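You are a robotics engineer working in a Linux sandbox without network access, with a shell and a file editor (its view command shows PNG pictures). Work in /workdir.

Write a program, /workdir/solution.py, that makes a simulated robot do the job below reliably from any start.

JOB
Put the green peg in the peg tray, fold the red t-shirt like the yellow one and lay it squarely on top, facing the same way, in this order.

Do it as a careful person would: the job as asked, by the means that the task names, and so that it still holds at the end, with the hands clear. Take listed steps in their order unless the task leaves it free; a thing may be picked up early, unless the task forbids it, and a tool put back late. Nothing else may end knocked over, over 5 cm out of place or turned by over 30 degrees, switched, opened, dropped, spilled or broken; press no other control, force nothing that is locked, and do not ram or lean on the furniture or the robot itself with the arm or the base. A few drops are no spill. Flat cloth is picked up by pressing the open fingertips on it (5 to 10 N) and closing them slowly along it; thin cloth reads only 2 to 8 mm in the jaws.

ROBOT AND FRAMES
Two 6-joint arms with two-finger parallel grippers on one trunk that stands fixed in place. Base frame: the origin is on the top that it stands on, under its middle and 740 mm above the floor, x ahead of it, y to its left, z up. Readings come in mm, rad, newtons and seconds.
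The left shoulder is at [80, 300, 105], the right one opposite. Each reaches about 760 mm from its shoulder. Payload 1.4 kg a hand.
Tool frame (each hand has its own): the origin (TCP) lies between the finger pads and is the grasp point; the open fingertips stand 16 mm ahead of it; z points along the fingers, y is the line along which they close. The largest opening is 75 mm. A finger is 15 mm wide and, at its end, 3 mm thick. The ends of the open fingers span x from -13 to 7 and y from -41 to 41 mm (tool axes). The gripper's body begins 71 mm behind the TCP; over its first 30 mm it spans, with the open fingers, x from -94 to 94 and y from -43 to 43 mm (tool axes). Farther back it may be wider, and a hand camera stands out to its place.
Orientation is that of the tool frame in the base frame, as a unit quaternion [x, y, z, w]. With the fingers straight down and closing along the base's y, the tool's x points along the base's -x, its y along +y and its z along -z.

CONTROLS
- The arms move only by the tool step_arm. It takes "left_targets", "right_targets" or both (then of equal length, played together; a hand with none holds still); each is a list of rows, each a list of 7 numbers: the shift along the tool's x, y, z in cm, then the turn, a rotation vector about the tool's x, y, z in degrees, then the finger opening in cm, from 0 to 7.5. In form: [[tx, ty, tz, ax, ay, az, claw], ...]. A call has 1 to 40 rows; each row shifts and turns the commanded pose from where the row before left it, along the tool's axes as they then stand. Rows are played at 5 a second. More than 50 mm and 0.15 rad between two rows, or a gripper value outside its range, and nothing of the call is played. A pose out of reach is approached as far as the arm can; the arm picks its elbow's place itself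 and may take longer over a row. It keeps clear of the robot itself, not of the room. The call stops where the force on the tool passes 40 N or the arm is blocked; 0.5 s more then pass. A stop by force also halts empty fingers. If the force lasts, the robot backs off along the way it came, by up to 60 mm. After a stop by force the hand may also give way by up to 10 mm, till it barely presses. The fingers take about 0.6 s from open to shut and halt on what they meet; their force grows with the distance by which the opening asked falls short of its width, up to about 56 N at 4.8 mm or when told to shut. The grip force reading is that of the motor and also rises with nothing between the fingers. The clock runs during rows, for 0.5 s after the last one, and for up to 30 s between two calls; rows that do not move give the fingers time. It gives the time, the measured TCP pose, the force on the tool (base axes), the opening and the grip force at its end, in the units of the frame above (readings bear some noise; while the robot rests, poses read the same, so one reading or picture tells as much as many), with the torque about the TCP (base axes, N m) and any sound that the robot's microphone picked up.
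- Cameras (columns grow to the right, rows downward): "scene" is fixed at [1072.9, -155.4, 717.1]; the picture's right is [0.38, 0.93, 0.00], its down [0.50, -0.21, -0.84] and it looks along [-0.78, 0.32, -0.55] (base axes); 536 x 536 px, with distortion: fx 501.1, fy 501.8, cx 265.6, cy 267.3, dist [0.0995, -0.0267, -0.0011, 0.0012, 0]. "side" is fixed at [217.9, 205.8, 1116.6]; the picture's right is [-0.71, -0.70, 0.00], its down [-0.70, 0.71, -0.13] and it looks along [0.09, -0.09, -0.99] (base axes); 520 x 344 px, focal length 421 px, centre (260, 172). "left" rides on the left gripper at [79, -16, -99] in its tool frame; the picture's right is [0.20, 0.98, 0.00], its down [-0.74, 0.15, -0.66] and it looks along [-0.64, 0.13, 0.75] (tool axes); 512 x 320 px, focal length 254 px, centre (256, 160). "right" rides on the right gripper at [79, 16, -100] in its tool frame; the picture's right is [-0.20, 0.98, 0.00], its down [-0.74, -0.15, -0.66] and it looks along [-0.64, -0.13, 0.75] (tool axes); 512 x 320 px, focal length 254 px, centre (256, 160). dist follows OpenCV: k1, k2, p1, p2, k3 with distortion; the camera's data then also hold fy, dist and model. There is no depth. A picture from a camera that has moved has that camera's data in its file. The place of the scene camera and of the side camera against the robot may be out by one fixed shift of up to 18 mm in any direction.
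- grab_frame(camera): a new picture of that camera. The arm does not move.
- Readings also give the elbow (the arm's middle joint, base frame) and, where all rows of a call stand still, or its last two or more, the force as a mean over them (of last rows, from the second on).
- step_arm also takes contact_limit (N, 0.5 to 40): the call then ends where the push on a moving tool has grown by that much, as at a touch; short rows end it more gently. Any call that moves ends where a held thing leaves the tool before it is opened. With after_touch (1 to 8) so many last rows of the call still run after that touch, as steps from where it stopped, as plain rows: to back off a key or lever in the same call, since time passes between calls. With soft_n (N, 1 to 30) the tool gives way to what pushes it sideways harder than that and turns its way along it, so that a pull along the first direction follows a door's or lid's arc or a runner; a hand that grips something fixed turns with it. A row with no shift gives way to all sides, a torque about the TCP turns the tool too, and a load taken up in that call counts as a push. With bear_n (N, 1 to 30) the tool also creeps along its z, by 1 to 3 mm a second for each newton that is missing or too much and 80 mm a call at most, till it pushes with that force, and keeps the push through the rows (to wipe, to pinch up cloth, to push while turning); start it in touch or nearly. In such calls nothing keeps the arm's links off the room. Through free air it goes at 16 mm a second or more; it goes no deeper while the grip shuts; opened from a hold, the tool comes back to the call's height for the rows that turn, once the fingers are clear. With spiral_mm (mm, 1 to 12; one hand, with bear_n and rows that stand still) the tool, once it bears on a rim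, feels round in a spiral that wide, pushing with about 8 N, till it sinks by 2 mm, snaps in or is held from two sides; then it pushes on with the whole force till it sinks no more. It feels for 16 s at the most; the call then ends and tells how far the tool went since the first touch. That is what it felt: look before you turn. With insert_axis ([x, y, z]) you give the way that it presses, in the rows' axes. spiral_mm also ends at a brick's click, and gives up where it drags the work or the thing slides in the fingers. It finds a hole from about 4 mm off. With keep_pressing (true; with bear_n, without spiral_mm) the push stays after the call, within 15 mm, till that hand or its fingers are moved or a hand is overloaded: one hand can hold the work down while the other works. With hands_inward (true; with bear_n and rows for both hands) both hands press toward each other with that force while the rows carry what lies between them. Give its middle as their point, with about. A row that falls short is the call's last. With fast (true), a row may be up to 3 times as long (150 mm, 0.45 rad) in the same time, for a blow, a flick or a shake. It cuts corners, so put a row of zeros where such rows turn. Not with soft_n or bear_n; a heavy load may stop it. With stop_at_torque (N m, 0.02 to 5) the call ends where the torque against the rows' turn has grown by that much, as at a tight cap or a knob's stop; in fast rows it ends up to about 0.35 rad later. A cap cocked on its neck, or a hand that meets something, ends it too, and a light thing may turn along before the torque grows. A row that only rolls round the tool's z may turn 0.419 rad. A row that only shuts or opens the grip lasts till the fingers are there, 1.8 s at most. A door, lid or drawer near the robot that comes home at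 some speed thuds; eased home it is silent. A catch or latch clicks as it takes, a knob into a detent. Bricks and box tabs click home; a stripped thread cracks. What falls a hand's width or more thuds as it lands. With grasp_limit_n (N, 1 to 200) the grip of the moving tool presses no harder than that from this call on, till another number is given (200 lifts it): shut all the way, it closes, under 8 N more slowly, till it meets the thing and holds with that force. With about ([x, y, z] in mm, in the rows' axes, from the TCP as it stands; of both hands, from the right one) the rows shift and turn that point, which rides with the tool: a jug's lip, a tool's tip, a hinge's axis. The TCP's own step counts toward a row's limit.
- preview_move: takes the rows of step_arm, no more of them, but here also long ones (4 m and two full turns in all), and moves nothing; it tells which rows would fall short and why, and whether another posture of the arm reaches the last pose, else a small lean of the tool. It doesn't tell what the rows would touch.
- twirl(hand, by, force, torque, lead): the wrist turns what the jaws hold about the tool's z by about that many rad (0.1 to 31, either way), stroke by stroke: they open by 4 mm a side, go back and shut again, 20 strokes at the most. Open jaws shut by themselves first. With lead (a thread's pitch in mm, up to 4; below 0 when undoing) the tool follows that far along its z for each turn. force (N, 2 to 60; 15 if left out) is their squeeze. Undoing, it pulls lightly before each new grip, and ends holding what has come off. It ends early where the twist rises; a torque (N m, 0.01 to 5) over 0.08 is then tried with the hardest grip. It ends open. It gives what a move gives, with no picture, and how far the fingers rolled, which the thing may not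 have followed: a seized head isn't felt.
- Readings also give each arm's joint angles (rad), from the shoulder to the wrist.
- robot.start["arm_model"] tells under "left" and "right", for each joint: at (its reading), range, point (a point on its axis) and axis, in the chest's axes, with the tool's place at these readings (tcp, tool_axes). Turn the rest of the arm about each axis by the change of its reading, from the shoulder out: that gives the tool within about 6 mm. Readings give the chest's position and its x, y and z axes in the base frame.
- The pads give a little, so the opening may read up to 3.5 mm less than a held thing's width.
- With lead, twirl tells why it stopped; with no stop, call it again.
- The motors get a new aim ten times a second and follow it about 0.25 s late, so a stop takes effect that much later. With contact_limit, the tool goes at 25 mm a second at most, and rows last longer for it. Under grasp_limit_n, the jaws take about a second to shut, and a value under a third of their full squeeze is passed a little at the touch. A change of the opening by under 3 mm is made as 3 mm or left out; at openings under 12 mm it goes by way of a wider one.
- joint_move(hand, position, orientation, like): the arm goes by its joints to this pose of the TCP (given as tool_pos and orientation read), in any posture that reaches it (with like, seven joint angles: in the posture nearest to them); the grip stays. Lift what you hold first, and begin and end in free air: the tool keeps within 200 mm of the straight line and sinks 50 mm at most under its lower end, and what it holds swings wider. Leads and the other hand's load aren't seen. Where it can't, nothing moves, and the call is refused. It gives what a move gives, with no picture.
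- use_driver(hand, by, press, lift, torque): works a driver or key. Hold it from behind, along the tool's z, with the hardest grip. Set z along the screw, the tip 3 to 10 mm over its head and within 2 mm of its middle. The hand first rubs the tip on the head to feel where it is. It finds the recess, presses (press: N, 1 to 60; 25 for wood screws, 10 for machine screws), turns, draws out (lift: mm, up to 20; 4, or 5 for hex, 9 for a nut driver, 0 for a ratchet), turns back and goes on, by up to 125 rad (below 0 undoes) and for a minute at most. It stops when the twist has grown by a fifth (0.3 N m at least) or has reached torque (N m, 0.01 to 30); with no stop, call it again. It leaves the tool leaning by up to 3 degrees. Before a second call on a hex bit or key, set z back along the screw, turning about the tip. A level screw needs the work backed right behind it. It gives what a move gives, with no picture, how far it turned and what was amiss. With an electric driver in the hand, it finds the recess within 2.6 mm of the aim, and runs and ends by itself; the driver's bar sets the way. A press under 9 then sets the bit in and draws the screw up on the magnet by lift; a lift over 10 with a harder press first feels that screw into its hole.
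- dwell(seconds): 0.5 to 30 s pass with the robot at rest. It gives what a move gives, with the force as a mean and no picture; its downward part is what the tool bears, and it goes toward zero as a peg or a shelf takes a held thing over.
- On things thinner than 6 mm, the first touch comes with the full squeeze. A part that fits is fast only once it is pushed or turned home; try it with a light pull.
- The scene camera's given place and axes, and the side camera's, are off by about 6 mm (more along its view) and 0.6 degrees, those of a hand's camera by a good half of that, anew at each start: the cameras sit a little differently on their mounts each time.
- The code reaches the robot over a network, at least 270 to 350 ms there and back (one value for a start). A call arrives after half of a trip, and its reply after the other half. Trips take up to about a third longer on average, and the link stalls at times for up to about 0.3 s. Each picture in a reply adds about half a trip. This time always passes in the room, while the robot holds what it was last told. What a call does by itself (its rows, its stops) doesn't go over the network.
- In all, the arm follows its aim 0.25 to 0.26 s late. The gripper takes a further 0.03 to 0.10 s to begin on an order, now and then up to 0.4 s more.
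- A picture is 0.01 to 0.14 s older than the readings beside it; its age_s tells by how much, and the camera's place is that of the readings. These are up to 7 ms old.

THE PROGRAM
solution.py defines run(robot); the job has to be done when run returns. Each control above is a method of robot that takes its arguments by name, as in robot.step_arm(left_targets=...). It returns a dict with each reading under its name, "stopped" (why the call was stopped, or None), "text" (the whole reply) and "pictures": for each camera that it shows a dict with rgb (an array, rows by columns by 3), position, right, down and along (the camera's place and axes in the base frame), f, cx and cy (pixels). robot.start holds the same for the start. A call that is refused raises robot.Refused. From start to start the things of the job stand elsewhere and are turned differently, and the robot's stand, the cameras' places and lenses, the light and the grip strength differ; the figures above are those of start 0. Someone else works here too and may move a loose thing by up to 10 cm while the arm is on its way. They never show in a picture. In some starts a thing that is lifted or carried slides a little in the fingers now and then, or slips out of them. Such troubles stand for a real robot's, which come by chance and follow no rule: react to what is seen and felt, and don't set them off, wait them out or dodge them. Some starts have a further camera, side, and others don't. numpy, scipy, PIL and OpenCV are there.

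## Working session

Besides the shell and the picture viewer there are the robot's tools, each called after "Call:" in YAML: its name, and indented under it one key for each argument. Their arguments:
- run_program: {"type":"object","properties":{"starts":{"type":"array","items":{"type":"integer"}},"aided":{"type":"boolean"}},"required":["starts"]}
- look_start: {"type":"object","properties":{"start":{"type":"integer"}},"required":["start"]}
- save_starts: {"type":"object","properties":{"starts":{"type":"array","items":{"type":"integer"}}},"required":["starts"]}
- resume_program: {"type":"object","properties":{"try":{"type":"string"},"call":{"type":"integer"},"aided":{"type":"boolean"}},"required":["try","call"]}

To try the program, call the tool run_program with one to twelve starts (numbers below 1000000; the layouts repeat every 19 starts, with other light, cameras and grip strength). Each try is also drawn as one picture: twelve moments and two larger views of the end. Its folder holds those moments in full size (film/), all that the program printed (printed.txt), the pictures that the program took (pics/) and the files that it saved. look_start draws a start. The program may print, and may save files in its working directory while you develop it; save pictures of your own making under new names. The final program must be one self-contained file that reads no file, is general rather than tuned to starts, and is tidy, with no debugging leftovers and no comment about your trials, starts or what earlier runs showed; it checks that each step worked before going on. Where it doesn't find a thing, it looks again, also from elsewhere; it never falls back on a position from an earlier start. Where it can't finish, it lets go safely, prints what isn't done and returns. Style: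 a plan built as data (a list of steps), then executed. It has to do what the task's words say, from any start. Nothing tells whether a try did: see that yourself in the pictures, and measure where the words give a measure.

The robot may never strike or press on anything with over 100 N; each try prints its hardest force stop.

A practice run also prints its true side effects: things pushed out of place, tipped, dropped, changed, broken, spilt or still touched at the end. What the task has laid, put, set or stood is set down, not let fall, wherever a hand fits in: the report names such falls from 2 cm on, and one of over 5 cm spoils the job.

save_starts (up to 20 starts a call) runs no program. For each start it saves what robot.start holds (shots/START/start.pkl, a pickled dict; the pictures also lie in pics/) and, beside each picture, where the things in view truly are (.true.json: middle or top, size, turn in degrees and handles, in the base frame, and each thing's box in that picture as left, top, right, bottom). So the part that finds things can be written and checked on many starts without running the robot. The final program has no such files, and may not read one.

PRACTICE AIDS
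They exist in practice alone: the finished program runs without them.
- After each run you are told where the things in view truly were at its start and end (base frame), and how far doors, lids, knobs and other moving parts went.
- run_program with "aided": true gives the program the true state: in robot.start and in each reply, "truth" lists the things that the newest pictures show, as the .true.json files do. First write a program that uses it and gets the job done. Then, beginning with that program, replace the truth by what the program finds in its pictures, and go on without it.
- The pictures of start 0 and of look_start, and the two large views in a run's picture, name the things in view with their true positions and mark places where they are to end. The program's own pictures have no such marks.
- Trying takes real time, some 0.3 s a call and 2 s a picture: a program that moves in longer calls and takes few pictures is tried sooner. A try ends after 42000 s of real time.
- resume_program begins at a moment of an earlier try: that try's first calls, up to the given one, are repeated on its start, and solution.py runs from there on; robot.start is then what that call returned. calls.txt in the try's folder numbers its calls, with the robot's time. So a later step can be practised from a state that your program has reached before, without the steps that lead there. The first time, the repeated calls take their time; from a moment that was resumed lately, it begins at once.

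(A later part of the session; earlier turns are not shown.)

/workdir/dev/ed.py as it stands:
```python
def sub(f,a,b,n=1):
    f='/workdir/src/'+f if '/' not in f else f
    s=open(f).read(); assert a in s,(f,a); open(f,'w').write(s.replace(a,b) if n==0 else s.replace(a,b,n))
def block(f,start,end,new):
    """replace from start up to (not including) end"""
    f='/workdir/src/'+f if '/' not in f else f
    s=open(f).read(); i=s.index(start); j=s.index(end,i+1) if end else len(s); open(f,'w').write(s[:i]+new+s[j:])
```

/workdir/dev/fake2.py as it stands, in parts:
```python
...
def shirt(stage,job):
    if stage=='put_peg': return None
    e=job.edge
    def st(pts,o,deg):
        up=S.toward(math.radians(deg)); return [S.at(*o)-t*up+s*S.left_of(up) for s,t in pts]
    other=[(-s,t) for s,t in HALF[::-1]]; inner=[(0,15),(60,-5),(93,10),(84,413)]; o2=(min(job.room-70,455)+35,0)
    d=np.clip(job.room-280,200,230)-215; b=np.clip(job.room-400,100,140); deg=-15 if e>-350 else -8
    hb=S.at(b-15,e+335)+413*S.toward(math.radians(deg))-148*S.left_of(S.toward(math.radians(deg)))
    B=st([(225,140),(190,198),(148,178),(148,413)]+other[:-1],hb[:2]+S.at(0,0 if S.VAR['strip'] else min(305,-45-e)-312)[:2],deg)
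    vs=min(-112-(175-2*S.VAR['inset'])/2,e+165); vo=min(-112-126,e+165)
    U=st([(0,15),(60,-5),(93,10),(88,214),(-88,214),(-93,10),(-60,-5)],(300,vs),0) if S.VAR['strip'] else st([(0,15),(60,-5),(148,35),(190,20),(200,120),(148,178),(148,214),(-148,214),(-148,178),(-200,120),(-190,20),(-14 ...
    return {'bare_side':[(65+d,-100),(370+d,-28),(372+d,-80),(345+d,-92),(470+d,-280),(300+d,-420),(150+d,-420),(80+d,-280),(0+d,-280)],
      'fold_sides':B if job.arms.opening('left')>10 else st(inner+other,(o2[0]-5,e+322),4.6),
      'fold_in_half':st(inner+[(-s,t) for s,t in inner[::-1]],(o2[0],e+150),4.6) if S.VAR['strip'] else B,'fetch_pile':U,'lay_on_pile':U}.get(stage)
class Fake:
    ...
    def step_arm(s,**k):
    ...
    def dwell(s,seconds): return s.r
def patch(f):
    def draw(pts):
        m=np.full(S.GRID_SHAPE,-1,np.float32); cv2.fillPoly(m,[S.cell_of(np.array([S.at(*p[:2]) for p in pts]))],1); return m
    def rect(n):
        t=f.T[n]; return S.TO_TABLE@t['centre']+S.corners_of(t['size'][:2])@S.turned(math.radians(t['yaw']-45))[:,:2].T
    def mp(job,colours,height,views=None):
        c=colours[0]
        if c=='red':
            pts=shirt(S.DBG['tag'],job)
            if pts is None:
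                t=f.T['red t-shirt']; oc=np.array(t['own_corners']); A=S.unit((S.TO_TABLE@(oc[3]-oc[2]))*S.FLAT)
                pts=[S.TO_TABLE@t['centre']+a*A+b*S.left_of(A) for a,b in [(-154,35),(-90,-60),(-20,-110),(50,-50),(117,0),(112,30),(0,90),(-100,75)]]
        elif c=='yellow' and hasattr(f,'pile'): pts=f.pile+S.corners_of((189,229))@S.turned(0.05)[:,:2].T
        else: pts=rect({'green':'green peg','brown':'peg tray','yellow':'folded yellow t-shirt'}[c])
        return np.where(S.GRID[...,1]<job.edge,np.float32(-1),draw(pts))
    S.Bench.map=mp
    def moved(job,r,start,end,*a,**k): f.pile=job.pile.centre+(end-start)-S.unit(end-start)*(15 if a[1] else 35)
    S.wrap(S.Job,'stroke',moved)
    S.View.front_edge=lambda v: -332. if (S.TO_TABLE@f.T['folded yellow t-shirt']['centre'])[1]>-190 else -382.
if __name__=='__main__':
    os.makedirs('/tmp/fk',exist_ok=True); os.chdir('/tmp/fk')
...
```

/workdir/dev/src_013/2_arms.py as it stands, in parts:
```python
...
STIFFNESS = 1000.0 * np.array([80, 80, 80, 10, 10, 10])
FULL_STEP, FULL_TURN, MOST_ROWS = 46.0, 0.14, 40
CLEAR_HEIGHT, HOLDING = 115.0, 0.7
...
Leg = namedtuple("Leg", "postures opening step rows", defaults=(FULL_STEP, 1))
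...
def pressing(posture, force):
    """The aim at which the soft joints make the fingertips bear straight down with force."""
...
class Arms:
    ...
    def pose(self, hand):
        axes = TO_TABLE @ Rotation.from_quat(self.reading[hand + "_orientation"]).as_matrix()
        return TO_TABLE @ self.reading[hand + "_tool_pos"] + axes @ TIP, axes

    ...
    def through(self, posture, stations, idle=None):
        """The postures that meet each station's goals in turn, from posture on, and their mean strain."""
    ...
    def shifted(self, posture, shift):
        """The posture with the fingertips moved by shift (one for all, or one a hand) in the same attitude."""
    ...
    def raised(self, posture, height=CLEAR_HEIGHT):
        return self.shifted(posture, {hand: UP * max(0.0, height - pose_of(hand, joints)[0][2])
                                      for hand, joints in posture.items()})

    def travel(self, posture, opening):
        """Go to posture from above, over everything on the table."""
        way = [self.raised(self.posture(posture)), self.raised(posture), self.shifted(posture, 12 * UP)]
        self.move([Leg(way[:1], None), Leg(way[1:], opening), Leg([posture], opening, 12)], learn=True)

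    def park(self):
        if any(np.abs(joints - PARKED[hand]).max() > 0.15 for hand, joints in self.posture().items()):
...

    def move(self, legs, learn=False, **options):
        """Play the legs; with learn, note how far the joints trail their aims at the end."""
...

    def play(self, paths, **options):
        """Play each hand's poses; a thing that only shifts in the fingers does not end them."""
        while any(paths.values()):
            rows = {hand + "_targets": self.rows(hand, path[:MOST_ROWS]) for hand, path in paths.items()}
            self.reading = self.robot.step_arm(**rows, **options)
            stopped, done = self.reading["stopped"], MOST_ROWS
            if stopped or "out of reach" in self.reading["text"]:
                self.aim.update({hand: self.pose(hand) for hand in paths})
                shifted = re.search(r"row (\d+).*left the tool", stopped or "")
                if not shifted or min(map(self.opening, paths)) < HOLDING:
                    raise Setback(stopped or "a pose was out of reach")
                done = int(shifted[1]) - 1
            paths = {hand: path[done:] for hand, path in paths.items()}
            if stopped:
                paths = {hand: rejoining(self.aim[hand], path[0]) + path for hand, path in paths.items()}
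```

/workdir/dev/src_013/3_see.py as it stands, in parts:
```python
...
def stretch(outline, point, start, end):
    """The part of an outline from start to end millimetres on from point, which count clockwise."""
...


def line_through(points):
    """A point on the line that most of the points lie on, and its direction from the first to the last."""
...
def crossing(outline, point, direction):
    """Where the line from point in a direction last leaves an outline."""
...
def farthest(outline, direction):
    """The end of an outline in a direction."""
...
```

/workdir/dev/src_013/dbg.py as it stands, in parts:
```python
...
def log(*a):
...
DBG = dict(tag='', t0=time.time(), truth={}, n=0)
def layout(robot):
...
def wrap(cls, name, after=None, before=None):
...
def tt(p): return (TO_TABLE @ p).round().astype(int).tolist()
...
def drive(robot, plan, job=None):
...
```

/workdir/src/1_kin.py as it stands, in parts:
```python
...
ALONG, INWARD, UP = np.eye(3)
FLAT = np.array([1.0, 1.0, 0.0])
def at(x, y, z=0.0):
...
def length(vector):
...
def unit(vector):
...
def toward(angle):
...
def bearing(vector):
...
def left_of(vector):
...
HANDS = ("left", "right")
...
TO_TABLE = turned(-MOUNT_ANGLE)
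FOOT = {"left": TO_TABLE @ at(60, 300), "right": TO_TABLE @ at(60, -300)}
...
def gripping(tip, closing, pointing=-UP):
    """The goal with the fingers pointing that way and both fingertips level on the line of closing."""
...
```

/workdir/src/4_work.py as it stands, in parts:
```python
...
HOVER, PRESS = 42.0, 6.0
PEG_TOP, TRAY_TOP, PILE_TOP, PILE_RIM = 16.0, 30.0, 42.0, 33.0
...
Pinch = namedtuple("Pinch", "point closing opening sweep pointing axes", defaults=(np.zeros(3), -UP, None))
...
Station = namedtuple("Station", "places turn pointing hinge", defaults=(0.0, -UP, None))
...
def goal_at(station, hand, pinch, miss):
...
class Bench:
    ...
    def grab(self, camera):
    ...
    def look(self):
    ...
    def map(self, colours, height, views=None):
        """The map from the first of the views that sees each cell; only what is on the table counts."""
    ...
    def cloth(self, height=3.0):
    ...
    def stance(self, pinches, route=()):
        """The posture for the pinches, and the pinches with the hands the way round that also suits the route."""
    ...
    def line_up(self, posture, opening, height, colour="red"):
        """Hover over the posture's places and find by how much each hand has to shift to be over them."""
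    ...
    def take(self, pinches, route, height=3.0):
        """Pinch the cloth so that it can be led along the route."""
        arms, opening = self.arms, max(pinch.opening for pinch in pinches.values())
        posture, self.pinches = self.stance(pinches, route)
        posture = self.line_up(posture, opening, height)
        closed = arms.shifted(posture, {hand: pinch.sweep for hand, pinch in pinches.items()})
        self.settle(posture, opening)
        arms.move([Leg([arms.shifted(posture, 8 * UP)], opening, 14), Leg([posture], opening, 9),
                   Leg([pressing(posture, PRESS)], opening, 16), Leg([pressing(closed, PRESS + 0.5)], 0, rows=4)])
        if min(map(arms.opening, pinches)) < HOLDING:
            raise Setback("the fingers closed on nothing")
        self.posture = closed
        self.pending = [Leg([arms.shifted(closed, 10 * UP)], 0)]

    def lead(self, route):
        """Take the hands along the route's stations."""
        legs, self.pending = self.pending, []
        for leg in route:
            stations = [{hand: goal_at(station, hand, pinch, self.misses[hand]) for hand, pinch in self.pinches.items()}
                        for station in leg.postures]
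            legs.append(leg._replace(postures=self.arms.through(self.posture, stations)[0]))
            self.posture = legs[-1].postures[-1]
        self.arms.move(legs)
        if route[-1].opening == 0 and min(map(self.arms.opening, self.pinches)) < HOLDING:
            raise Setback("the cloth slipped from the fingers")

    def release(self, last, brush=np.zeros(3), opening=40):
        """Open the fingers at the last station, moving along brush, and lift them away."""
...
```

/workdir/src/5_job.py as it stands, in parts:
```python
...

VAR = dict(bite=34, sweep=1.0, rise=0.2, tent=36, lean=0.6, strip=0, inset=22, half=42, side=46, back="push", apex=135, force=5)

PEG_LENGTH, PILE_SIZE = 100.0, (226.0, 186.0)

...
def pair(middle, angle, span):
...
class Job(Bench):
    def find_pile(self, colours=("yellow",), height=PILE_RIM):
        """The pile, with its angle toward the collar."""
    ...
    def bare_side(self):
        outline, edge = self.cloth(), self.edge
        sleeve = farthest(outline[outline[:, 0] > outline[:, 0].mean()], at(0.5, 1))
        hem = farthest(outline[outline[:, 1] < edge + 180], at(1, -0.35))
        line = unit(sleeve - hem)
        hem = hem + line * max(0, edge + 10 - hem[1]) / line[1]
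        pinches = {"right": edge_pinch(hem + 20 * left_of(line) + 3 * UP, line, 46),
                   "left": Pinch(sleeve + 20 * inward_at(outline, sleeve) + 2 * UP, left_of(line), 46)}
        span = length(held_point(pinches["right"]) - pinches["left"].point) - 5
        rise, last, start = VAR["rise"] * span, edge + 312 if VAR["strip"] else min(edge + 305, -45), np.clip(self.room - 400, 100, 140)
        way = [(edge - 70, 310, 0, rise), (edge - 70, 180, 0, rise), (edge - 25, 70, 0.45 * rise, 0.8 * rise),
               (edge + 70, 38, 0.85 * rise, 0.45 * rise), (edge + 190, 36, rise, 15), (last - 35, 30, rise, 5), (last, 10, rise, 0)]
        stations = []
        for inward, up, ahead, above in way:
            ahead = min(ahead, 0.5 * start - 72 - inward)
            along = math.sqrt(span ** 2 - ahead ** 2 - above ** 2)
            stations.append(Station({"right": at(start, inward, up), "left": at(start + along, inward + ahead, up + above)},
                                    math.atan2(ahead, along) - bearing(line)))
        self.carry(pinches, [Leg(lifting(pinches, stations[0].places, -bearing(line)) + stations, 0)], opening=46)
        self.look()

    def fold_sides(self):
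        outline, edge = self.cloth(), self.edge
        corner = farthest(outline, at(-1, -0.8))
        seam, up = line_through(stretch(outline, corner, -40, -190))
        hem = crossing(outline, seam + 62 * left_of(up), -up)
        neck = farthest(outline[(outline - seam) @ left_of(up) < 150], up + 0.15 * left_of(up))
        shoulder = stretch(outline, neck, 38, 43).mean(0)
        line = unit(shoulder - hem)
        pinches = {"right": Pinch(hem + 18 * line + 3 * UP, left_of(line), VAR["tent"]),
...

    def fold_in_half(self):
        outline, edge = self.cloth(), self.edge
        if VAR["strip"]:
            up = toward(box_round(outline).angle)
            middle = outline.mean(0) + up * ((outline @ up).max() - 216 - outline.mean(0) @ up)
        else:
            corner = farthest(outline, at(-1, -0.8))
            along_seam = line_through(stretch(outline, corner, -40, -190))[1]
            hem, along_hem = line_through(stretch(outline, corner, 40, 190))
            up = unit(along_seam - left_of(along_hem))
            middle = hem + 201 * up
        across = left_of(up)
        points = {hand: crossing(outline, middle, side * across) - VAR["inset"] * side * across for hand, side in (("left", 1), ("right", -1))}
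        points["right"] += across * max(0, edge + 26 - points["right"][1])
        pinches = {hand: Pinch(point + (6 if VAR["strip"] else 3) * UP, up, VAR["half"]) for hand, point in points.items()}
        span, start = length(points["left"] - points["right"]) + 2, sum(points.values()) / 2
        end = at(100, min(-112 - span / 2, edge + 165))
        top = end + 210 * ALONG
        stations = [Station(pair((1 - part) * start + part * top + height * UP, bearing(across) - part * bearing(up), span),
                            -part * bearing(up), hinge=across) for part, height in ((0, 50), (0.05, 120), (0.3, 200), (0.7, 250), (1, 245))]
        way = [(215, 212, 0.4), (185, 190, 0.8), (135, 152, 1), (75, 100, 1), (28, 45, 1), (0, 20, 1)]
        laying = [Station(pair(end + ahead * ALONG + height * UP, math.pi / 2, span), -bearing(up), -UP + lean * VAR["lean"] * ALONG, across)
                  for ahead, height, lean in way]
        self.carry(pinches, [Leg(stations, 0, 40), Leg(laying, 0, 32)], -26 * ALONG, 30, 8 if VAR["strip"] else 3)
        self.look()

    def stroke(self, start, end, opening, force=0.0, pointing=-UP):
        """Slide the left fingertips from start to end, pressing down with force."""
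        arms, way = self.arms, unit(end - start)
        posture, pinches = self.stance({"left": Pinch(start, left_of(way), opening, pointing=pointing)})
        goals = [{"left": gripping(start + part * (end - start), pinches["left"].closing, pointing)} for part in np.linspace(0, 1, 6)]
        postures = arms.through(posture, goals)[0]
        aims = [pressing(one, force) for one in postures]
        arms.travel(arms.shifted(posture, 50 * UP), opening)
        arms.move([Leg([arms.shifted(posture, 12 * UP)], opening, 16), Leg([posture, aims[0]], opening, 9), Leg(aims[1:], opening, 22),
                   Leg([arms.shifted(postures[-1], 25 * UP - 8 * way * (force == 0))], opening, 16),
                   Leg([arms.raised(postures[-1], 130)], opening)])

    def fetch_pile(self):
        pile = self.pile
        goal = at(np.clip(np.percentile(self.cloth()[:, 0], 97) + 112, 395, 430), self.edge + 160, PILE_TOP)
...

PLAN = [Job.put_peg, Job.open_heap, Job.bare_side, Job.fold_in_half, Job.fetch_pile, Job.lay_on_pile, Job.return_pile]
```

View /workdir/dev/o.png

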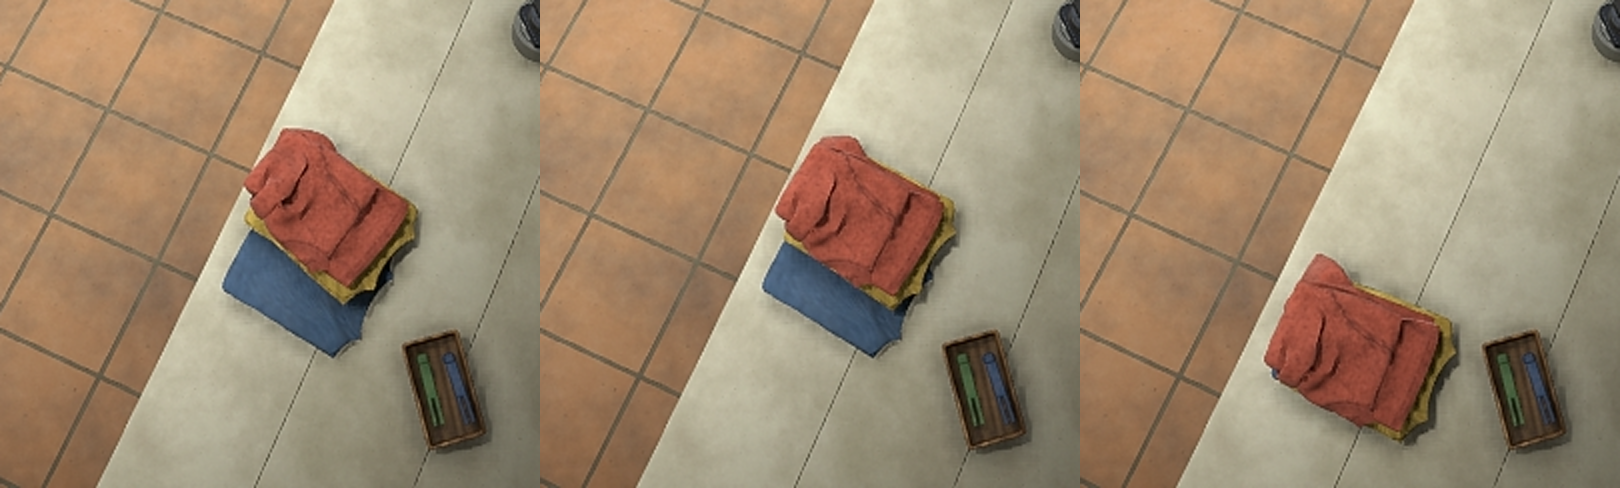

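```bash
cd /workdir; cp -r src dev/src_014
python3 - <<'E'
import sys; sys.path.insert(0,'/workdir/dev')
from ed import *
sub('2_arms.py','FULL_STEP, FULL_TURN, MOST_ROWS = 46.0, 0.14, 40','FULL_STEP, FULL_TURN, MOST_ROWS, WATCHED_ROWS = 46.0, 0.14, 40, 14')
sub('2_arms.py','''    def play(self, paths, **options):
        """Play each hand's poses; a thing that only shifts in the fingers does not end them."""
        while any(paths.values()):
            rows = {hand + "_targets": self.rows(hand, path[:MOST_ROWS]) for hand, path in paths.items()}
            self.reading = self.robot.step_arm(**rows, **options)
            stopped, done = self.reading["stopped"], MOST_ROWS
''','''    def play(self, paths, most=MOST_ROWS, **options):
        """Play each hand's poses in calls of at most so many rows; a thing that only shifts in the fingers does not end them."""
        while any(paths.values()):
            count = max(map(len, paths.values()))
            done = math.ceil(count / math.ceil(count / most))
            rows = {hand + "_targets": self.rows(hand, path[:done]) for hand, path in paths.items()}
            try:
                self.reading = self.robot.step_arm(**rows, **options)
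            except self.robot.Refused as refusal:
                self.reading = dict(self.robot.dwell(seconds=0.5), stopped=str(refusal))
            stopped = self.reading["stopped"]
''')
sub('4_work.py','''        arms.move([Leg([arms.shifted(posture, 8 * UP)], opening, 14), Leg([posture], opening, 9),
                   Leg([pressing(posture, PRESS)], opening, 16), Leg([pressing(closed, PRESS + 0.5)], 0, rows=4)])
''','''        arms.move([Leg([arms.shifted(posture, 8 * UP)], opening, 14), Leg([posture], opening, 9),
                   Leg([pressing(posture, PRESS - 1)], opening, 16), Leg([pressing(arms.shifted(closed, -5 * UP), PRESS - 1)], 0, rows=4)])
''')
sub('4_work.py','''        self.arms.move(legs)
''','''        self.arms.move(legs, most=WATCHED_ROWS)
''')
block('5_job.py','    def fold_sides(self):','PLAN = [','''    def fold_in_half(self):
        outline, edge = self.cloth(), self.edge
        corner = farthest(outline, at(-1, -0.8))
        along_seam = line_through(stretch(outline, corner, -40, -190))[1]
        hem, along_hem = line_through(stretch(outline, corner, 40, 190))
        up = unit(along_seam - left_of(along_hem))
        middle, across = hem + VAR["length"] * up, left_of(up)
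        points = {hand: crossing(outline, middle, side * across) - 22 * side * across for hand, side in (("left", 1), ("right", -1))}
        points["right"] += across * max(0, edge + 26 - points["right"][1])
        points["left"] = points["right"] + across * min(250, length(points["left"] - points["right"]))
        pinches = {hand: Pinch(point + 3 * UP, up, 42) for hand, point in points.items()}
        span, start = length(points["left"] - points["right"]) + 2, sum(points.values()) / 2
        end = at(100, min(-104 - span / 2, edge + 165))
        top = end + 210 * ALONG
        stations = [Station(pair((1 - part) * start + part * top + height * UP, bearing(across) - part * bearing(up), span),
                            -part * bearing(up), hinge=across) for part, height in ((0, 50), (0.05, 120), (0.3, 200), (0.7, 250), (1, 245))]
        way = [(215, 212, 0.4), (185, 190, 0.8), (135, 152, 1), (75, 100, 1), (28, 45, 1), (0, 20, 1)]
        laying = [Station(pair(end + ahead * ALONG + height * UP, math.pi / 2, span), -bearing(up), -UP + lean * VAR["lean"] * ALONG, across)
                  for ahead, height, lean in way]
        self.take(pinches, [Leg(stations + laying, 0)])
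        self.lead([Leg(stations, 0, 40)])
        self.lead([Leg(laying, 0, 32)])
        self.release(laying[-1], -26 * ALONG, 30)
        self.look()

    def stroke(self, start, end, opening, force=0.0, pointing=-UP):
        """Slide the left fingertips from start to end, pressing down with force or else just clear of the table."""
        arms, way = self.arms, unit(end - start)
        closing = left_of(way if opening else unit(((start + end) / 2 - FOOT["left"]) * FLAT))
        posture, pinches = self.stance({"left": Pinch(start, closing, opening, pointing=pointing)})
        arms.travel(arms.shifted(posture, 45 * UP), opening)
        arms.move([Leg([arms.shifted(posture, 14 * UP)], opening, 16), Leg([posture], opening, 7),
                   Leg([pressing(posture, force or 4)], opening, 9)])
        rise = 0 if force else arms.pose("left")[0][2] + VAR["gap"]
        goals = [{"left": gripping(start + part * (end - start) + rise * UP, pinches["left"].closing, pointing)} for part in np.linspace(0, 1, 6)]
        postures = arms.through(posture, goals)[0]
        aims = [pressing(one, force) for one in postures]
        arms.move([Leg(aims[:1], opening, 9), Leg(aims[1:], opening, 14)], most=2 * WATCHED_ROWS)
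        arms.move([Leg([arms.shifted(arms.posture(["left"]), 25 * UP - 8 * way * (force == 0))], opening, 14),
                   Leg([arms.raised(postures[-1], 130)], opening)])

    def slide_pile(self, goal):
        way = unit(goal - self.pile.centre)
        self.stroke(self.pile.centre + 20 * way, goal + (20 + 2.5 * VAR["force"]) * way, 0, VAR["force"])
        self.look()
        self.find_pile()

    def make_room(self):
        if self.room < 450:
            self.slide_pile(self.pile.centre + (520 - self.room) * ALONG)

    def fetch_pile(self):
        self.slide_pile(at(np.clip(np.percentile(self.cloth()[:, 0], 97) + 112, 395, 430), self.edge + 160, PILE_TOP))

    def lay_on_pile(self):
        outline, pile = self.cloth(8), self.pile
        neck = self.find_neck()
        fold, side = line_through(stretch(outline, crossing(outline, neck, -ALONG), -80, 80))
        up = -left_of(side)
        foot = fold + side * ((neck - fold) @ side + VAR["line"])
        points = {hand: foot + ahead * up for hand, ahead in (("right", 17), ("left", 161))}
        line, span = unit(points["left"] - points["right"]), length(points["left"] - points["right"])
        pinches = {hand: Pinch(point + 4 * UP, left_of(line), VAR["side"]) for hand, point in points.items()}
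        collar = toward(pile.angle)
        across, turn = -left_of(collar), pile.angle - bearing(line)
        centre = pile.centre + collar * (span / 2 + 17 - 109)

        def station(beyond, height, lean=0.0):
            return Station(pair(centre + beyond * across + height * UP, pile.angle, span + 2), turn, -UP + lean * VAR["lean"] * across, line)

        laying = ([(-110, 330), (-60, 290), (15, 218), (70, 205), (VAR["apex"] - 13, 178), (VAR["apex"], VAR["high"])],
                  [(89, 150, 0.4), (29, 95, 1), (-4, 50, 1), (-48, 40, 1), (-76, 24, 1)])
        inward, outward = ([station(*one) for one in part] for part in laying)
        start, top = sum(points.values()) / 2, sum(inward[0].places.values()) / 2
        lift = [Station(pair((1 - part) * start + part * top * FLAT - back * side + rise * top[2] * UP, bearing(line) + swing * turn, span + 2), swing * turn, hinge=line)
                for part, back, rise, swing in ((0, 5, 0.15, 0), (0, 25, 0.4, 0), (0.1, 60, 0.7, 0.05), (0.4, 50, 0.95, 0.35), (0.7, 25, 1, 0.7))]
        route = [Leg(lift + inward[:1], 0, 40), Leg(inward[1:], 0, 30), Leg(outward, 0, 28)]

        posture, self.pinches = self.stance(pinches, route)
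        here = dict(self.misses)
        self.misses = {hand: np.zeros(3) for hand in HANDS}
        ending = self.arms.through(posture, [{hand: goal_at(one, hand, pinch, 0) for hand, pinch in self.pinches.items()}
                                             for leg in route for one in leg.postures])[0][-1]
        self.line_up(self.arms.shifted(ending, -12 * UP), 0, PILE_RIM, "yellow")
        there, self.misses = self.misses, here
        self.arms.park()
        self.take(pinches, route, 6)
        self.lead([Leg(lift[:3], 0, 40)])
        self.misses = there
        self.lead([Leg(lift[3:] + inward[:1], 0, 40)])
        self.grab("scene")
        self.lead(route[1:2])
        self.grab("scene")
        self.grab("side")
        self.lead(route[2:])
        self.grab("scene")
        self.release(outward[-1], -26 * across, 32)
        self.look()

    def return_pile(self):
        for _ in range(3):
            pile, rest = self.pile, (self.home.centre - self.pile.centre) * FLAT
            if length(rest) < 18:
                break
            way = unit(rest)
            self.arms.boxes = [self.tray]
            start = pile.centre * FLAT - 130 * way
            self.stroke(start, start + (min(length(rest), 200) + 37) * way, 72, 0, -UP + 0.4 * way)
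            self.look()
            self.find_pile(("yellow", "red", "blue"), 40)


''')
sub('5_job.py','PLAN = [Job.put_peg, Job.open_heap,','PLAN = [Job.put_peg, Job.make_room, Job.open_heap,')
block('5_job.py','VAR = dict','PEG_LENGTH','VAR = dict(bite=34, sweep=1.0, rise=0.2, lean=0.6, strip=0, length=201, line=90, side=46, apex=150, high=155, force=7, gap=7)\n\n')
sub('5_job.py','edge + 312 if VAR["strip"] else min(edge + 305, -45)','min(edge + 305, -45)')
E
cat > dev/r15.py <<'E'
ORDER=[0,1,2,4,5,7,8,9,12,13,15,17]
wrap(Job,'find_pile',lambda s,r,*a: log('   pile',s.pile.centre,round(math.degrees(s.pile.angle)),'true',[(tt(DBG['truth'][n]['centre']),DBG['truth'][n]['yaw']+45) for n in ('folded yellow t-shirt','folded blue t-shirt') if n in DBG['truth']]))
Job.find_neck=lambda s: (TO_TABLE@DBG['truth']['red t-shirt']['neck'])*FLAT
def run(robot):
    n=layout(robot); k=ORDER.index(n) if n in ORDER else n
    VAR.update(apex=(140,165,150)[k%3], high=(155,155,175)[k%3], side=(46,56)[k//3%2], force=(7,10)[k//6%2])
    DBG['scene']=('fold_in_half','lay_on_pile','return_pile')
    log('VARIANT',n,VAR); drive(robot,PLAN)
E
python3 - <<'E'
import sys; sys.path.insert(0,'/workdir/dev')
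from ed import *
sub('/workdir/dev/fake2.py',"S.VAR['inset']","22",0)
sub('/workdir/dev/fake2.py',"    S.wrap(S.Job,'stroke',moved)\n","    S.wrap(S.Job,'stroke',moved)\n    if hasattr(S.Job,'find_neck'): S.Job.find_neck=lambda j: S.at(290,min(-112-126,j.edge+165))\n")
sub('/workdir/dev/fake2.py',"if stage=='put_peg': return None","if stage in ('put_peg','make_room'): return None")
E
src/mk.sh src/dbg.py dev/r15.py; python3 dev/fake2.py 0 1 2 4 5 7 8 9 12 13 15 17 | grep -v 'hinge\|   pile\|STANCE bare_side right'
```

```text
start 0 cpu 6.1 clock 205.5
WARN fold_in_half CLOSE 35 24 row,ballL,ballR [19, 3, 0] of 24 [array([ 318. , -106.5,   86.9]), array([ 280.1, -353.6,   82.6])]
start 1 cpu 5.7 clock 195.0
   STANCE put_peg left [   8. -282.    4.] tilt 6 off 14 slant 0.9
start 2 cpu 5.9 clock 213.7
   STANCE fetch_pile left [ 696.  -220.1   42. ] tilt 33 off 1 slant 0.0
start 4 cpu 5.7 clock 205.0
WARN bare_side OWN left [340.4  -4.5  12. ]
WARN lay_on_pile CLOSE 64 24 row,ballL,ballR [6, 3, 3] of 14 [array([ 434.4, -118.7,  260.2]), array([ 446.4, -263.5,  262.7])]
start 5 cpu 5.2 clock 189.7
WARN bare_side OWN left [299.5 -18.5  13.6]
start 7 cpu 5.4 clock 211.4
   STANCE fetch_pile left [ 738.  -220.1   42. ] tilt 40 off 1 slant 0.1
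start 8 cpu 5.2 clock 213.7
WARN bare_side OWN left [341.6  -4.2  12.2]
   STANCE fetch_pile left [ 772.  -160.6   42. ] tilt 38 off 1 slant 0.0
start 9 cpu 5.5 clock 210.9
   STANCE fetch_pile left [ 716.  -220.1   42. ] tilt 36 off 1 slant 0.0
start 12 cpu 5.8 clock 201.1
start 13 cpu 5.1 clock 181.1
   STANCE bare_side left [371.1 -44.7   2. ] tilt 37 off 31 slant 0.1
WARN bare_side OWN left [330.5  -9.   13. ]
start 15 cpu 5.3 clock 186.3
   STANCE bare_side left [340.1 -45.5   2. ] tilt 37 off 36 slant 0.1
start 17 cpu 6.2 clock 204.3
WARN open_heap OWN right [  24.  -252.8  113. ]
```

Call:
run_program:
  starts: [0,1,2,4,5,7,8,9,12,13,15,17]
  aided: true

```text
start 0: the program ran to its end; ended at 220 s after 86 calls; force stops 0; side effects: none; picture: runs/015_start0/film.png
truly, at the start (base frame, mm): green peg middle [252.0, -82.0, 8.0], turned 65.0 degrees; peg tray top [421.0, 533.0, 5.0], turned 42.0 degrees; red t-shirt middle [318.0, 105.0, 26.0], its own corners (two of the hem, then the upper outer ends) [[306.0, 119.0, 1.0], [310.0, 52.0, 1.0], [313.0, 10.0, 5.0], [293.0, 200.0, 1.0]], the middle of its top edge [266.0, 2.0, 1.0], 24% lying open; folded yellow t-shirt middle [606.0, 292.0, 31.0], turned 46.0 degrees; folded blue t-shirt middle [605.0, 289.0, 10.0], turned 43.0 degrees; peg tray middle [421.0, 533.0, 15.0], turned 42.0 degrees; blue peg middle [410.0, 552.0, 13.0], turned 45.0 degrees
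truly, at the end (base frame, mm): green peg middle [438.0, 515.0, 13.0], turned -140.0 degrees; peg tray top [424.0, 530.0, 5.0], turned 41.0 degrees; red t-shirt middle [598.0, 279.0, 55.0], its own corners (two of the hem, then the upper outer ends) [[531.0, 340.0, 44.0], [552.0, 330.0, 43.0], [577.0, 255.0, 42.0], [586.0, 324.0, 51.0]], the middle of its top edge [512.0, 366.0, 43.0], 28% lying open; blue peg middle [413.0, 551.0, 13.0], turned 45.0 degrees; peg tray middle [424.0, 530.0, 15.0], turned 41.0 degrees

start 1: the program ran to its end; ended at 263 s after 99 calls; force stops 0; side effects: none; picture: runs/015_start1/film.png
truly, at the start (base frame, mm): green peg middle [206.0, -194.0, 8.0], turned 13.0 degrees; peg tray top [354.0, 400.0, 5.0], turned 45.0 degrees; red t-shirt middle [334.0, 126.0, 26.0], its own corners (two of the hem, then the upper outer ends) [[331.0, 145.0, 1.0], [298.0, 87.0, 1.0], [278.0, 50.0, 5.0], [365.0, 220.0, 1.0]], the middle of its top edge [235.0, 68.0, 1.0], 24% lying open; peg tray middle [354.0, 400.0, 15.0], turned 45.0 degrees; blue peg middle [342.0, 420.0, 13.0], turned 48.0 degrees; folded yellow t-shirt middle [573.0, 264.0, 31.0], turned 41.0 degrees; folded blue t-shirt middle [575.0, 263.0, 10.0], turned 38.0 degrees
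truly, at the end (base frame, mm): green peg middle [365.0, 390.0, 13.0], turned 43.0 degrees; peg tray top [354.0, 400.0, 5.0], turned 45.0 degrees; red t-shirt middle [586.0, 290.0, 54.0], its own corners (two of the hem, then the upper outer ends) [[492.0, 296.0, 61.0], [530.0, 383.0, 2.0], [538.0, 211.0, 43.0], [554.0, 310.0, 47.0]], the middle of its top edge [550.0, 384.0, 54.0], 28% lying open; blue peg middle [342.0, 420.0, 13.0], turned 48.0 degrees; peg tray middle [354.0, 400.0, 15.0], turned 45.0 degrees

start 2: the program ran to its end; ended at 290 s after 108 calls; force stops 0; side effects: none; picture: runs/015_start2/film.png
truly, at the start (base frame, mm): green peg middle [263.0, -172.0, 8.0], turned -179.0 degrees; peg tray top [401.0, 439.0, 5.0], turned 61.0 degrees; red t-shirt middle [369.0, 138.0, 26.0], its own corners (two of the hem, then the upper outer ends) [[369.0, 157.0, 1.0], [328.0, 104.0, 1.0], [302.0, 70.0, 5.0], [414.0, 226.0, 1.0]], the middle of its top edge [262.0, 95.0, 1.0], 24% lying open; peg tray middle [401.0, 439.0, 15.0], turned 61.0 degrees; blue peg middle [384.0, 454.0, 13.0], turned 64.0 degrees; folded yellow t-shirt middle [663.0, 351.0, 31.0], turned 50.0 degrees; folded blue t-shirt middle [658.0, 347.0, 10.0], turned 47.0 degrees
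truly, at the end (base frame, mm): green peg middle [424.0, 429.0, 13.0], turned -119.0 degrees; peg tray top [405.0, 438.0, 5.0], turned 60.0 degrees; red t-shirt middle [729.0, 380.0, 38.0], its own corners (two of the hem, then the upper outer ends) [[623.0, 405.0, 43.0], [676.0, 483.0, 14.0], [723.0, 270.0, 43.0], [688.0, 360.0, 43.0]], the middle of its top edge [766.0, 461.0, 1.0], 28% lying open; blue peg middle [387.0, 453.0, 13.0], turned 63.0 degrees; peg tray middle [405.0, 438.0, 15.0], turned 60.0 degrees

start 4: the program ran to its end; ended at 240 s after 91 calls; force stops 0; side effects: none; picture: runs/015_start4/film.png
truly, at the start (base frame, mm): green peg middle [235.0, -58.0, 8.0], turned 9.0 degrees; peg tray top [349.0, 503.0, 5.0], turned 50.0 degrees; red t-shirt middle [322.0, 81.0, 26.0], its own corners (two of the hem, then the upper outer ends) [[316.0, 99.0, 1.0], [296.0, 35.0, 1.0], [283.0, -5.0, 5.0], [333.0, 179.0, 1.0]], the middle of its top edge [237.0, 4.0, 1.0], 24% lying open; peg tray middle [349.0, 503.0, 15.0], turned 50.0 degrees; folded yellow t-shirt middle [615.0, 364.0, 31.0], turned 46.0 degrees; folded blue t-shirt middle [614.0, 361.0, 10.0], turned 43.0 degrees; blue peg middle [336.0, 521.0, 13.0], turned 53.0 degrees
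truly, at the end (base frame, mm): green peg middle [365.0, 490.0, 13.0], turned 50.0 degrees; peg tray top [351.0, 502.0, 5.0], turned 50.0 degrees; red t-shirt middle [655.0, 334.0, 52.0], its own corners (two of the hem, then the upper outer ends) [[560.0, 405.0, 43.0], [552.0, 349.0, 44.0], [670.0, 258.0, 1.0], [601.0, 343.0, 56.0]], the middle of its top edge [688.0, 411.0, 83.0], 28% lying open; blue peg middle [338.0, 520.0, 13.0], turned 53.0 degrees; peg tray middle [351.0, 502.0, 15.0], turned 50.0 degrees

start 5: the program ran to its end; ended at 219 s after 87 calls; force stops 0; side effects: none; picture: runs/015_start5/film.png
truly, at the start (base frame, mm): green peg middle [181.0, -95.0, 8.0], turned 174.0 degrees; peg tray top [321.0, 423.0, 5.0], turned 76.0 degrees; red t-shirt middle [230.0, 71.0, 26.0], its own corners (two of the hem, then the upper outer ends) [[219.0, 87.0, 1.0], [213.0, 20.0, 1.0], [210.0, -22.0, 5.0], [219.0, 169.0, 1.0]], the middle of its top edge [163.0, -23.0, 1.0], 24% lying open; folded yellow t-shirt middle [541.0, 309.0, 31.0], turned 52.0 degrees; folded blue t-shirt middle [536.0, 304.0, 10.0], turned 50.0 degrees; peg tray middle [321.0, 423.0, 15.0], turned 76.0 degrees; blue peg middle [301.0, 433.0, 13.0], turned 79.0 degrees
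truly, at the end (base frame, mm): green peg middle [336.0, 412.0, 13.0], turned -107.0 degrees; peg tray top [321.0, 423.0, 5.0], turned 76.0 degrees; red t-shirt middle [570.0, 315.0, 45.0], its own corners (two of the hem, then the upper outer ends) [[533.0, 382.0, 46.0], [564.0, 445.0, 18.0], [639.0, 343.0, 2.0], [575.0, 378.0, 46.0]], the middle of its top edge [475.0, 382.0, 43.0], 33% lying open; blue peg middle [301.0, 433.0, 13.0], turned 79.0 degrees; peg tray middle [321.0, 423.0, 15.0], turned 76.0 degrees

start 7: the program ran to its end; ended at 147 s after 63 calls; force stops 0; side effects: none; picture: runs/015_start7/film.png
truly, at the start (base frame, mm): green peg middle [225.0, 153.0, 8.0], turned -87.0 degrees; peg tray top [386.0, 538.0, 5.0], turned 30.0 degrees; red t-shirt middle [406.0, 141.0, 26.0], its own corners (two of the hem, then the upper outer ends) [[400.0, 159.0, 1.0], [377.0, 96.0, 1.0], [363.0, 56.0, 5.0], [420.0, 239.0, 1.0]], the middle of its top edge [317.0, 67.0, 1.0], 24% lying open; peg tray middle [386.0, 538.0, 15.0], turned 30.0 degrees; blue peg middle [379.0, 560.0, 13.0], turned 33.0 degrees; folded yellow t-shirt middle [691.0, 381.0, 31.0], turned 52.0 degrees; folded blue t-shirt middle [685.0, 376.0, 10.0], turned 50.0 degrees
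truly, at the end (base frame, mm): green peg middle [390.0, 541.0, 13.0], turned 29.0 degrees; peg tray top [386.0, 538.0, 5.0], turned 30.0 degrees; red t-shirt middle [308.0, -17.0, 3.0], its own corners (two of the hem, then the upper outer ends) [[497.0, 67.0, 8.0], [437.0, -107.0, -103.0], [374.0, -129.0, 16.0], [239.0, 138.0, 16.0]], the middle of its top edge [193.0, 27.0, 15.0], 58% lying open; blue peg middle [378.0, 562.0, 13.0], turned 32.0 degrees; peg tray middle [386.0, 538.0, 15.0], turned 30.0 degrees

start 8: the program ran to its end; ended at 268 s after 101 calls; force stops 0; side effects: none; picture: runs/015_start8/film.png
truly, at the start (base frame, mm): green peg middle [117.0, 15.0, 8.0], turned 165.0 degrees; peg tray top [410.0, 508.0, 5.0], turned 29.0 degrees; red t-shirt middle [405.0, 144.0, 26.0], its own corners (two of the hem, then the upper outer ends) [[401.0, 162.0, 1.0], [372.0, 102.0, 1.0], [355.0, 63.0, 5.0], [429.0, 240.0, 1.0]], the middle of its top edge [310.0, 79.0, 1.0], 24% lying open; peg tray middle [410.0, 508.0, 15.0], turned 29.0 degrees; blue peg middle [404.0, 530.0, 13.0], turned 32.0 degrees; folded yellow t-shirt middle [672.0, 448.0, 31.0], turned 46.0 degrees; folded blue t-shirt middle [671.0, 445.0, 10.0], turned 43.0 degrees
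truly, at the end (base frame, mm): green peg middle [428.0, 495.0, 13.0], turned -150.0 degrees; peg tray top [411.0, 507.0, 5.0], turned 29.0 degrees; red t-shirt middle [741.0, 438.0, 49.0], its own corners (two of the hem, then the upper outer ends) [[829.0, 390.0, 2.0], [683.0, 375.0, 43.0], [656.0, 394.0, 43.0], [706.0, 493.0, 48.0]], the middle of its top edge [621.0, 530.0, 43.0], 28% lying open; blue peg middle [404.0, 529.0, 13.0], turned 32.0 degrees; peg tray middle [411.0, 507.0, 15.0], turned 29.0 degrees

start 9: the program ran to its end; ended at 288 s after 106 calls; force stops 3, the hardest at 43 N; side effects: wj pile was pushed out of place; wj pile was pushed out of place; picture: runs/015_start9/film.png
truly, at the start (base frame, mm): green peg middle [317.0, -69.0, 8.0], turned -4.0 degrees; peg tray top [485.0, 485.0, 5.0], turned 32.0 degrees; red t-shirt middle [353.0, 203.0, 26.0], its own corners (two of the hem, then the upper outer ends) [[342.0, 218.0, 1.0], [336.0, 152.0, 1.0], [334.0, 110.0, 5.0], [341.0, 301.0, 1.0]], the middle of its top edge [287.0, 109.0, 1.0], 24% lying open; peg tray middle [485.0, 485.0, 15.0], turned 32.0 degrees; blue peg middle [477.0, 506.0, 13.0], turned 35.0 degrees; folded yellow t-shirt middle [676.0, 366.0, 31.0], turned 45.0 degrees; folded blue t-shirt middle [675.0, 363.0, 10.0], turned 43.0 degrees
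truly, at the end (base frame, mm): green peg middle [479.0, 485.0, 13.0], turned 32.0 degrees; peg tray top [463.0, 492.0, 5.0], turned 46.0 degrees; red t-shirt middle [746.0, 332.0, 26.0], its own corners (two of the hem, then the upper outer ends) [[618.0, 327.0, 24.0], [730.0, 482.0, 38.0], [762.0, 390.0, 14.0], [690.0, 347.0, 7.0]], the middle of its top edge [719.0, 356.0, 59.0], 25% lying open; folded yellow t-shirt middle [730.0, 467.0, 24.0], turned 9.0 degrees; folded blue t-shirt middle [564.0, 375.0, 26.0], turned 58.0 degrees

start 12: the program ran to its end; ended at 314 s after 120 calls; force stops 0; side effects: none; picture: runs/015_start12/film.png
truly, at the start (base frame, mm): green peg middle [165.0, 81.0, 8.0], turned -24.0 degrees; peg tray top [386.0, 547.0, 5.0], turned 71.0 degrees; red t-shirt middle [341.0, 133.0, 26.0], its own corners (two of the hem, then the upper outer ends) [[329.0, 149.0, 1.0], [327.0, 82.0, 1.0], [326.0, 40.0, 5.0], [324.0, 231.0, 1.0]], the middle of its top edge [279.0, 36.0, 1.0], 24% lying open; folded yellow t-shirt middle [608.0, 310.0, 31.0], turned 43.0 degrees; folded blue t-shirt middle [608.0, 308.0, 10.0], turned 41.0 degrees; peg tray middle [386.0, 547.0, 15.0], turned 71.0 degrees; blue peg middle [367.0, 559.0, 13.0], turned 74.0 degrees
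truly, at the end (base frame, mm): green peg middle [398.0, 553.0, 13.0], turned 74.0 degrees; peg tray top [386.0, 547.0, 5.0], turned 71.0 degrees; red t-shirt middle [613.0, 300.0, 54.0], its own corners (two of the hem, then the upper outer ends) [[490.0, 339.0, 36.0], [555.0, 372.0, 43.0], [628.0, 220.0, 43.0], [597.0, 290.0, 43.0]], the middle of its top edge [639.0, 377.0, 62.0], 28% lying open; blue peg middle [367.0, 559.0, 13.0], turned 74.0 degrees; peg tray middle [386.0, 547.0, 15.0], turned 71.0 degrees

start 13: the program ran to its end; ended at 217 s after 84 calls; force stops 0; side effects: none; picture: runs/015_start13/film.png
truly, at the start (base frame, mm): green peg middle [273.0, -64.0, 8.0], turned 25.0 degrees; peg tray top [355.0, 448.0, 5.0], turned 84.0 degrees; red t-shirt middle [330.0, 196.0, 26.0], its own corners (two of the hem, then the upper outer ends) [[318.0, 211.0, 1.0], [320.0, 144.0, 1.0], [323.0, 102.0, 5.0], [306.0, 292.0, 1.0]], the middle of its top edge [276.0, 95.0, 1.0], 24% lying open; folded yellow t-shirt middle [559.0, 319.0, 31.0], turned 43.0 degrees; peg tray middle [355.0, 448.0, 15.0], turned 84.0 degrees; folded blue t-shirt middle [559.0, 318.0, 10.0], turned 41.0 degrees; blue peg middle [334.0, 455.0, 13.0], turned 87.0 degrees
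truly, at the end (base frame, mm): green peg middle [371.0, 446.0, 13.0], turned 82.0 degrees; peg tray top [355.0, 448.0, 5.0], turned 84.0 degrees; red t-shirt middle [582.0, 297.0, 53.0], its own corners (two of the hem, then the upper outer ends) [[444.0, 314.0, 46.0], [506.0, 353.0, 43.0], [550.0, 262.0, 43.0], [564.0, 323.0, 53.0]], the middle of its top edge [515.0, 365.0, 54.0], 29% lying open; blue peg middle [334.0, 455.0, 13.0], turned 87.0 degrees; peg tray middle [355.0, 448.0, 15.0], turned 84.0 degrees

start 15: the program ran to its end; ended at 259 s after 100 calls; force stops 0; side effects: none; picture: runs/015_start15/film.png
truly, at the start (base frame, mm): green peg middle [247.0, -120.0, 8.0], turned -99.0 degrees; peg tray top [412.0, 441.0, 5.0], turned 23.0 degrees; red t-shirt middle [297.0, 48.0, 26.0], its own corners (two of the hem, then the upper outer ends) [[283.0, 61.0, 1.0], [293.0, -5.0, 1.0], [300.0, -47.0, 5.0], [264.0, 141.0, 1.0]], the middle of its top edge [255.0, -58.0, 1.0], 24% lying open; peg tray middle [412.0, 441.0, 15.0], turned 23.0 degrees; folded yellow t-shirt middle [557.0, 251.0, 31.0], turned 50.0 degrees; blue peg middle [408.0, 463.0, 13.0], turned 26.0 degrees; folded blue t-shirt middle [552.0, 247.0, 10.0], turned 48.0 degrees
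truly, at the end (base frame, mm): green peg middle [423.0, 419.0, 13.0], turned 23.0 degrees; peg tray top [414.0, 437.0, 5.0], turned 22.0 degrees; red t-shirt middle [554.0, 251.0, 52.0], its own corners (two of the hem, then the upper outer ends) [[421.0, 260.0, 45.0], [473.0, 303.0, 43.0], [574.0, 179.0, 41.0], [460.0, 240.0, 43.0]], the middle of its top edge [538.0, 352.0, 57.0], 31% lying open; blue peg middle [409.0, 461.0, 13.0], turned 26.0 degrees; peg tray middle [414.0, 437.0, 15.0], turned 22.0 degrees

start 17: the program ran to its end; ended at 241 s after 95 calls; force stops 0; side effects: none; picture: runs/015_start17/film.png
truly, at the start (base frame, mm): green peg middle [59.0, -107.0, 8.0], turned -159.0 degrees; peg tray top [349.0, 372.0, 5.0], turned 13.0 degrees; red t-shirt middle [205.0, -17.0, 26.0], its own corners (two of the hem, then the upper outer ends) [[191.0, -5.0, 1.0], [202.0, -70.0, 1.0], [210.0, -112.0, 5.0], [169.0, 75.0, 1.0]], the middle of its top edge [164.0, -125.0, 1.0], 24% lying open; peg tray middle [349.0, 372.0, 15.0], turned 13.0 degrees; blue peg middle [349.0, 394.0, 13.0], turned 16.0 degrees; folded yellow t-shirt middle [477.0, 170.0, 31.0], turned 39.0 degrees; folded blue t-shirt middle [479.0, 170.0, 10.0], turned 36.0 degrees
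truly, at the end (base frame, mm): green peg middle [349.0, 356.0, 13.0], turned -170.0 degrees; peg tray top [349.0, 372.0, 5.0], turned 13.0 degrees; red t-shirt middle [493.0, 150.0, 54.0], its own corners (two of the hem, then the upper outer ends) [[347.0, 137.0, 38.0], [416.0, 247.0, 43.0], [536.0, 78.0, 40.0], [489.0, 169.0, 43.0]], the middle of its top edge [461.0, 220.0, 52.0], 31% lying open; blue peg middle [349.0, 394.0, 13.0], turned 16.0 degrees; peg tray middle [349.0, 372.0, 15.0], turned 13.0 degrees
```

```bash
cd /workdir; python3 dev/last.py 015 open_heap,bare_side,fold_in_half,lay_on_pile 0 1 2 4 5 7 res=2.0 u0=0 u1=620 v0=-410 v1=40; cp dev/o.png dev/o2.png;  python3 dev/last.py 015 open_heap,bare_side,fold_in_half,lay_on_pile 8 9 12 13 15 17 res=2.0 u0=0 u1=620 v0=-410 v1=40
```

```text
(no output)
```

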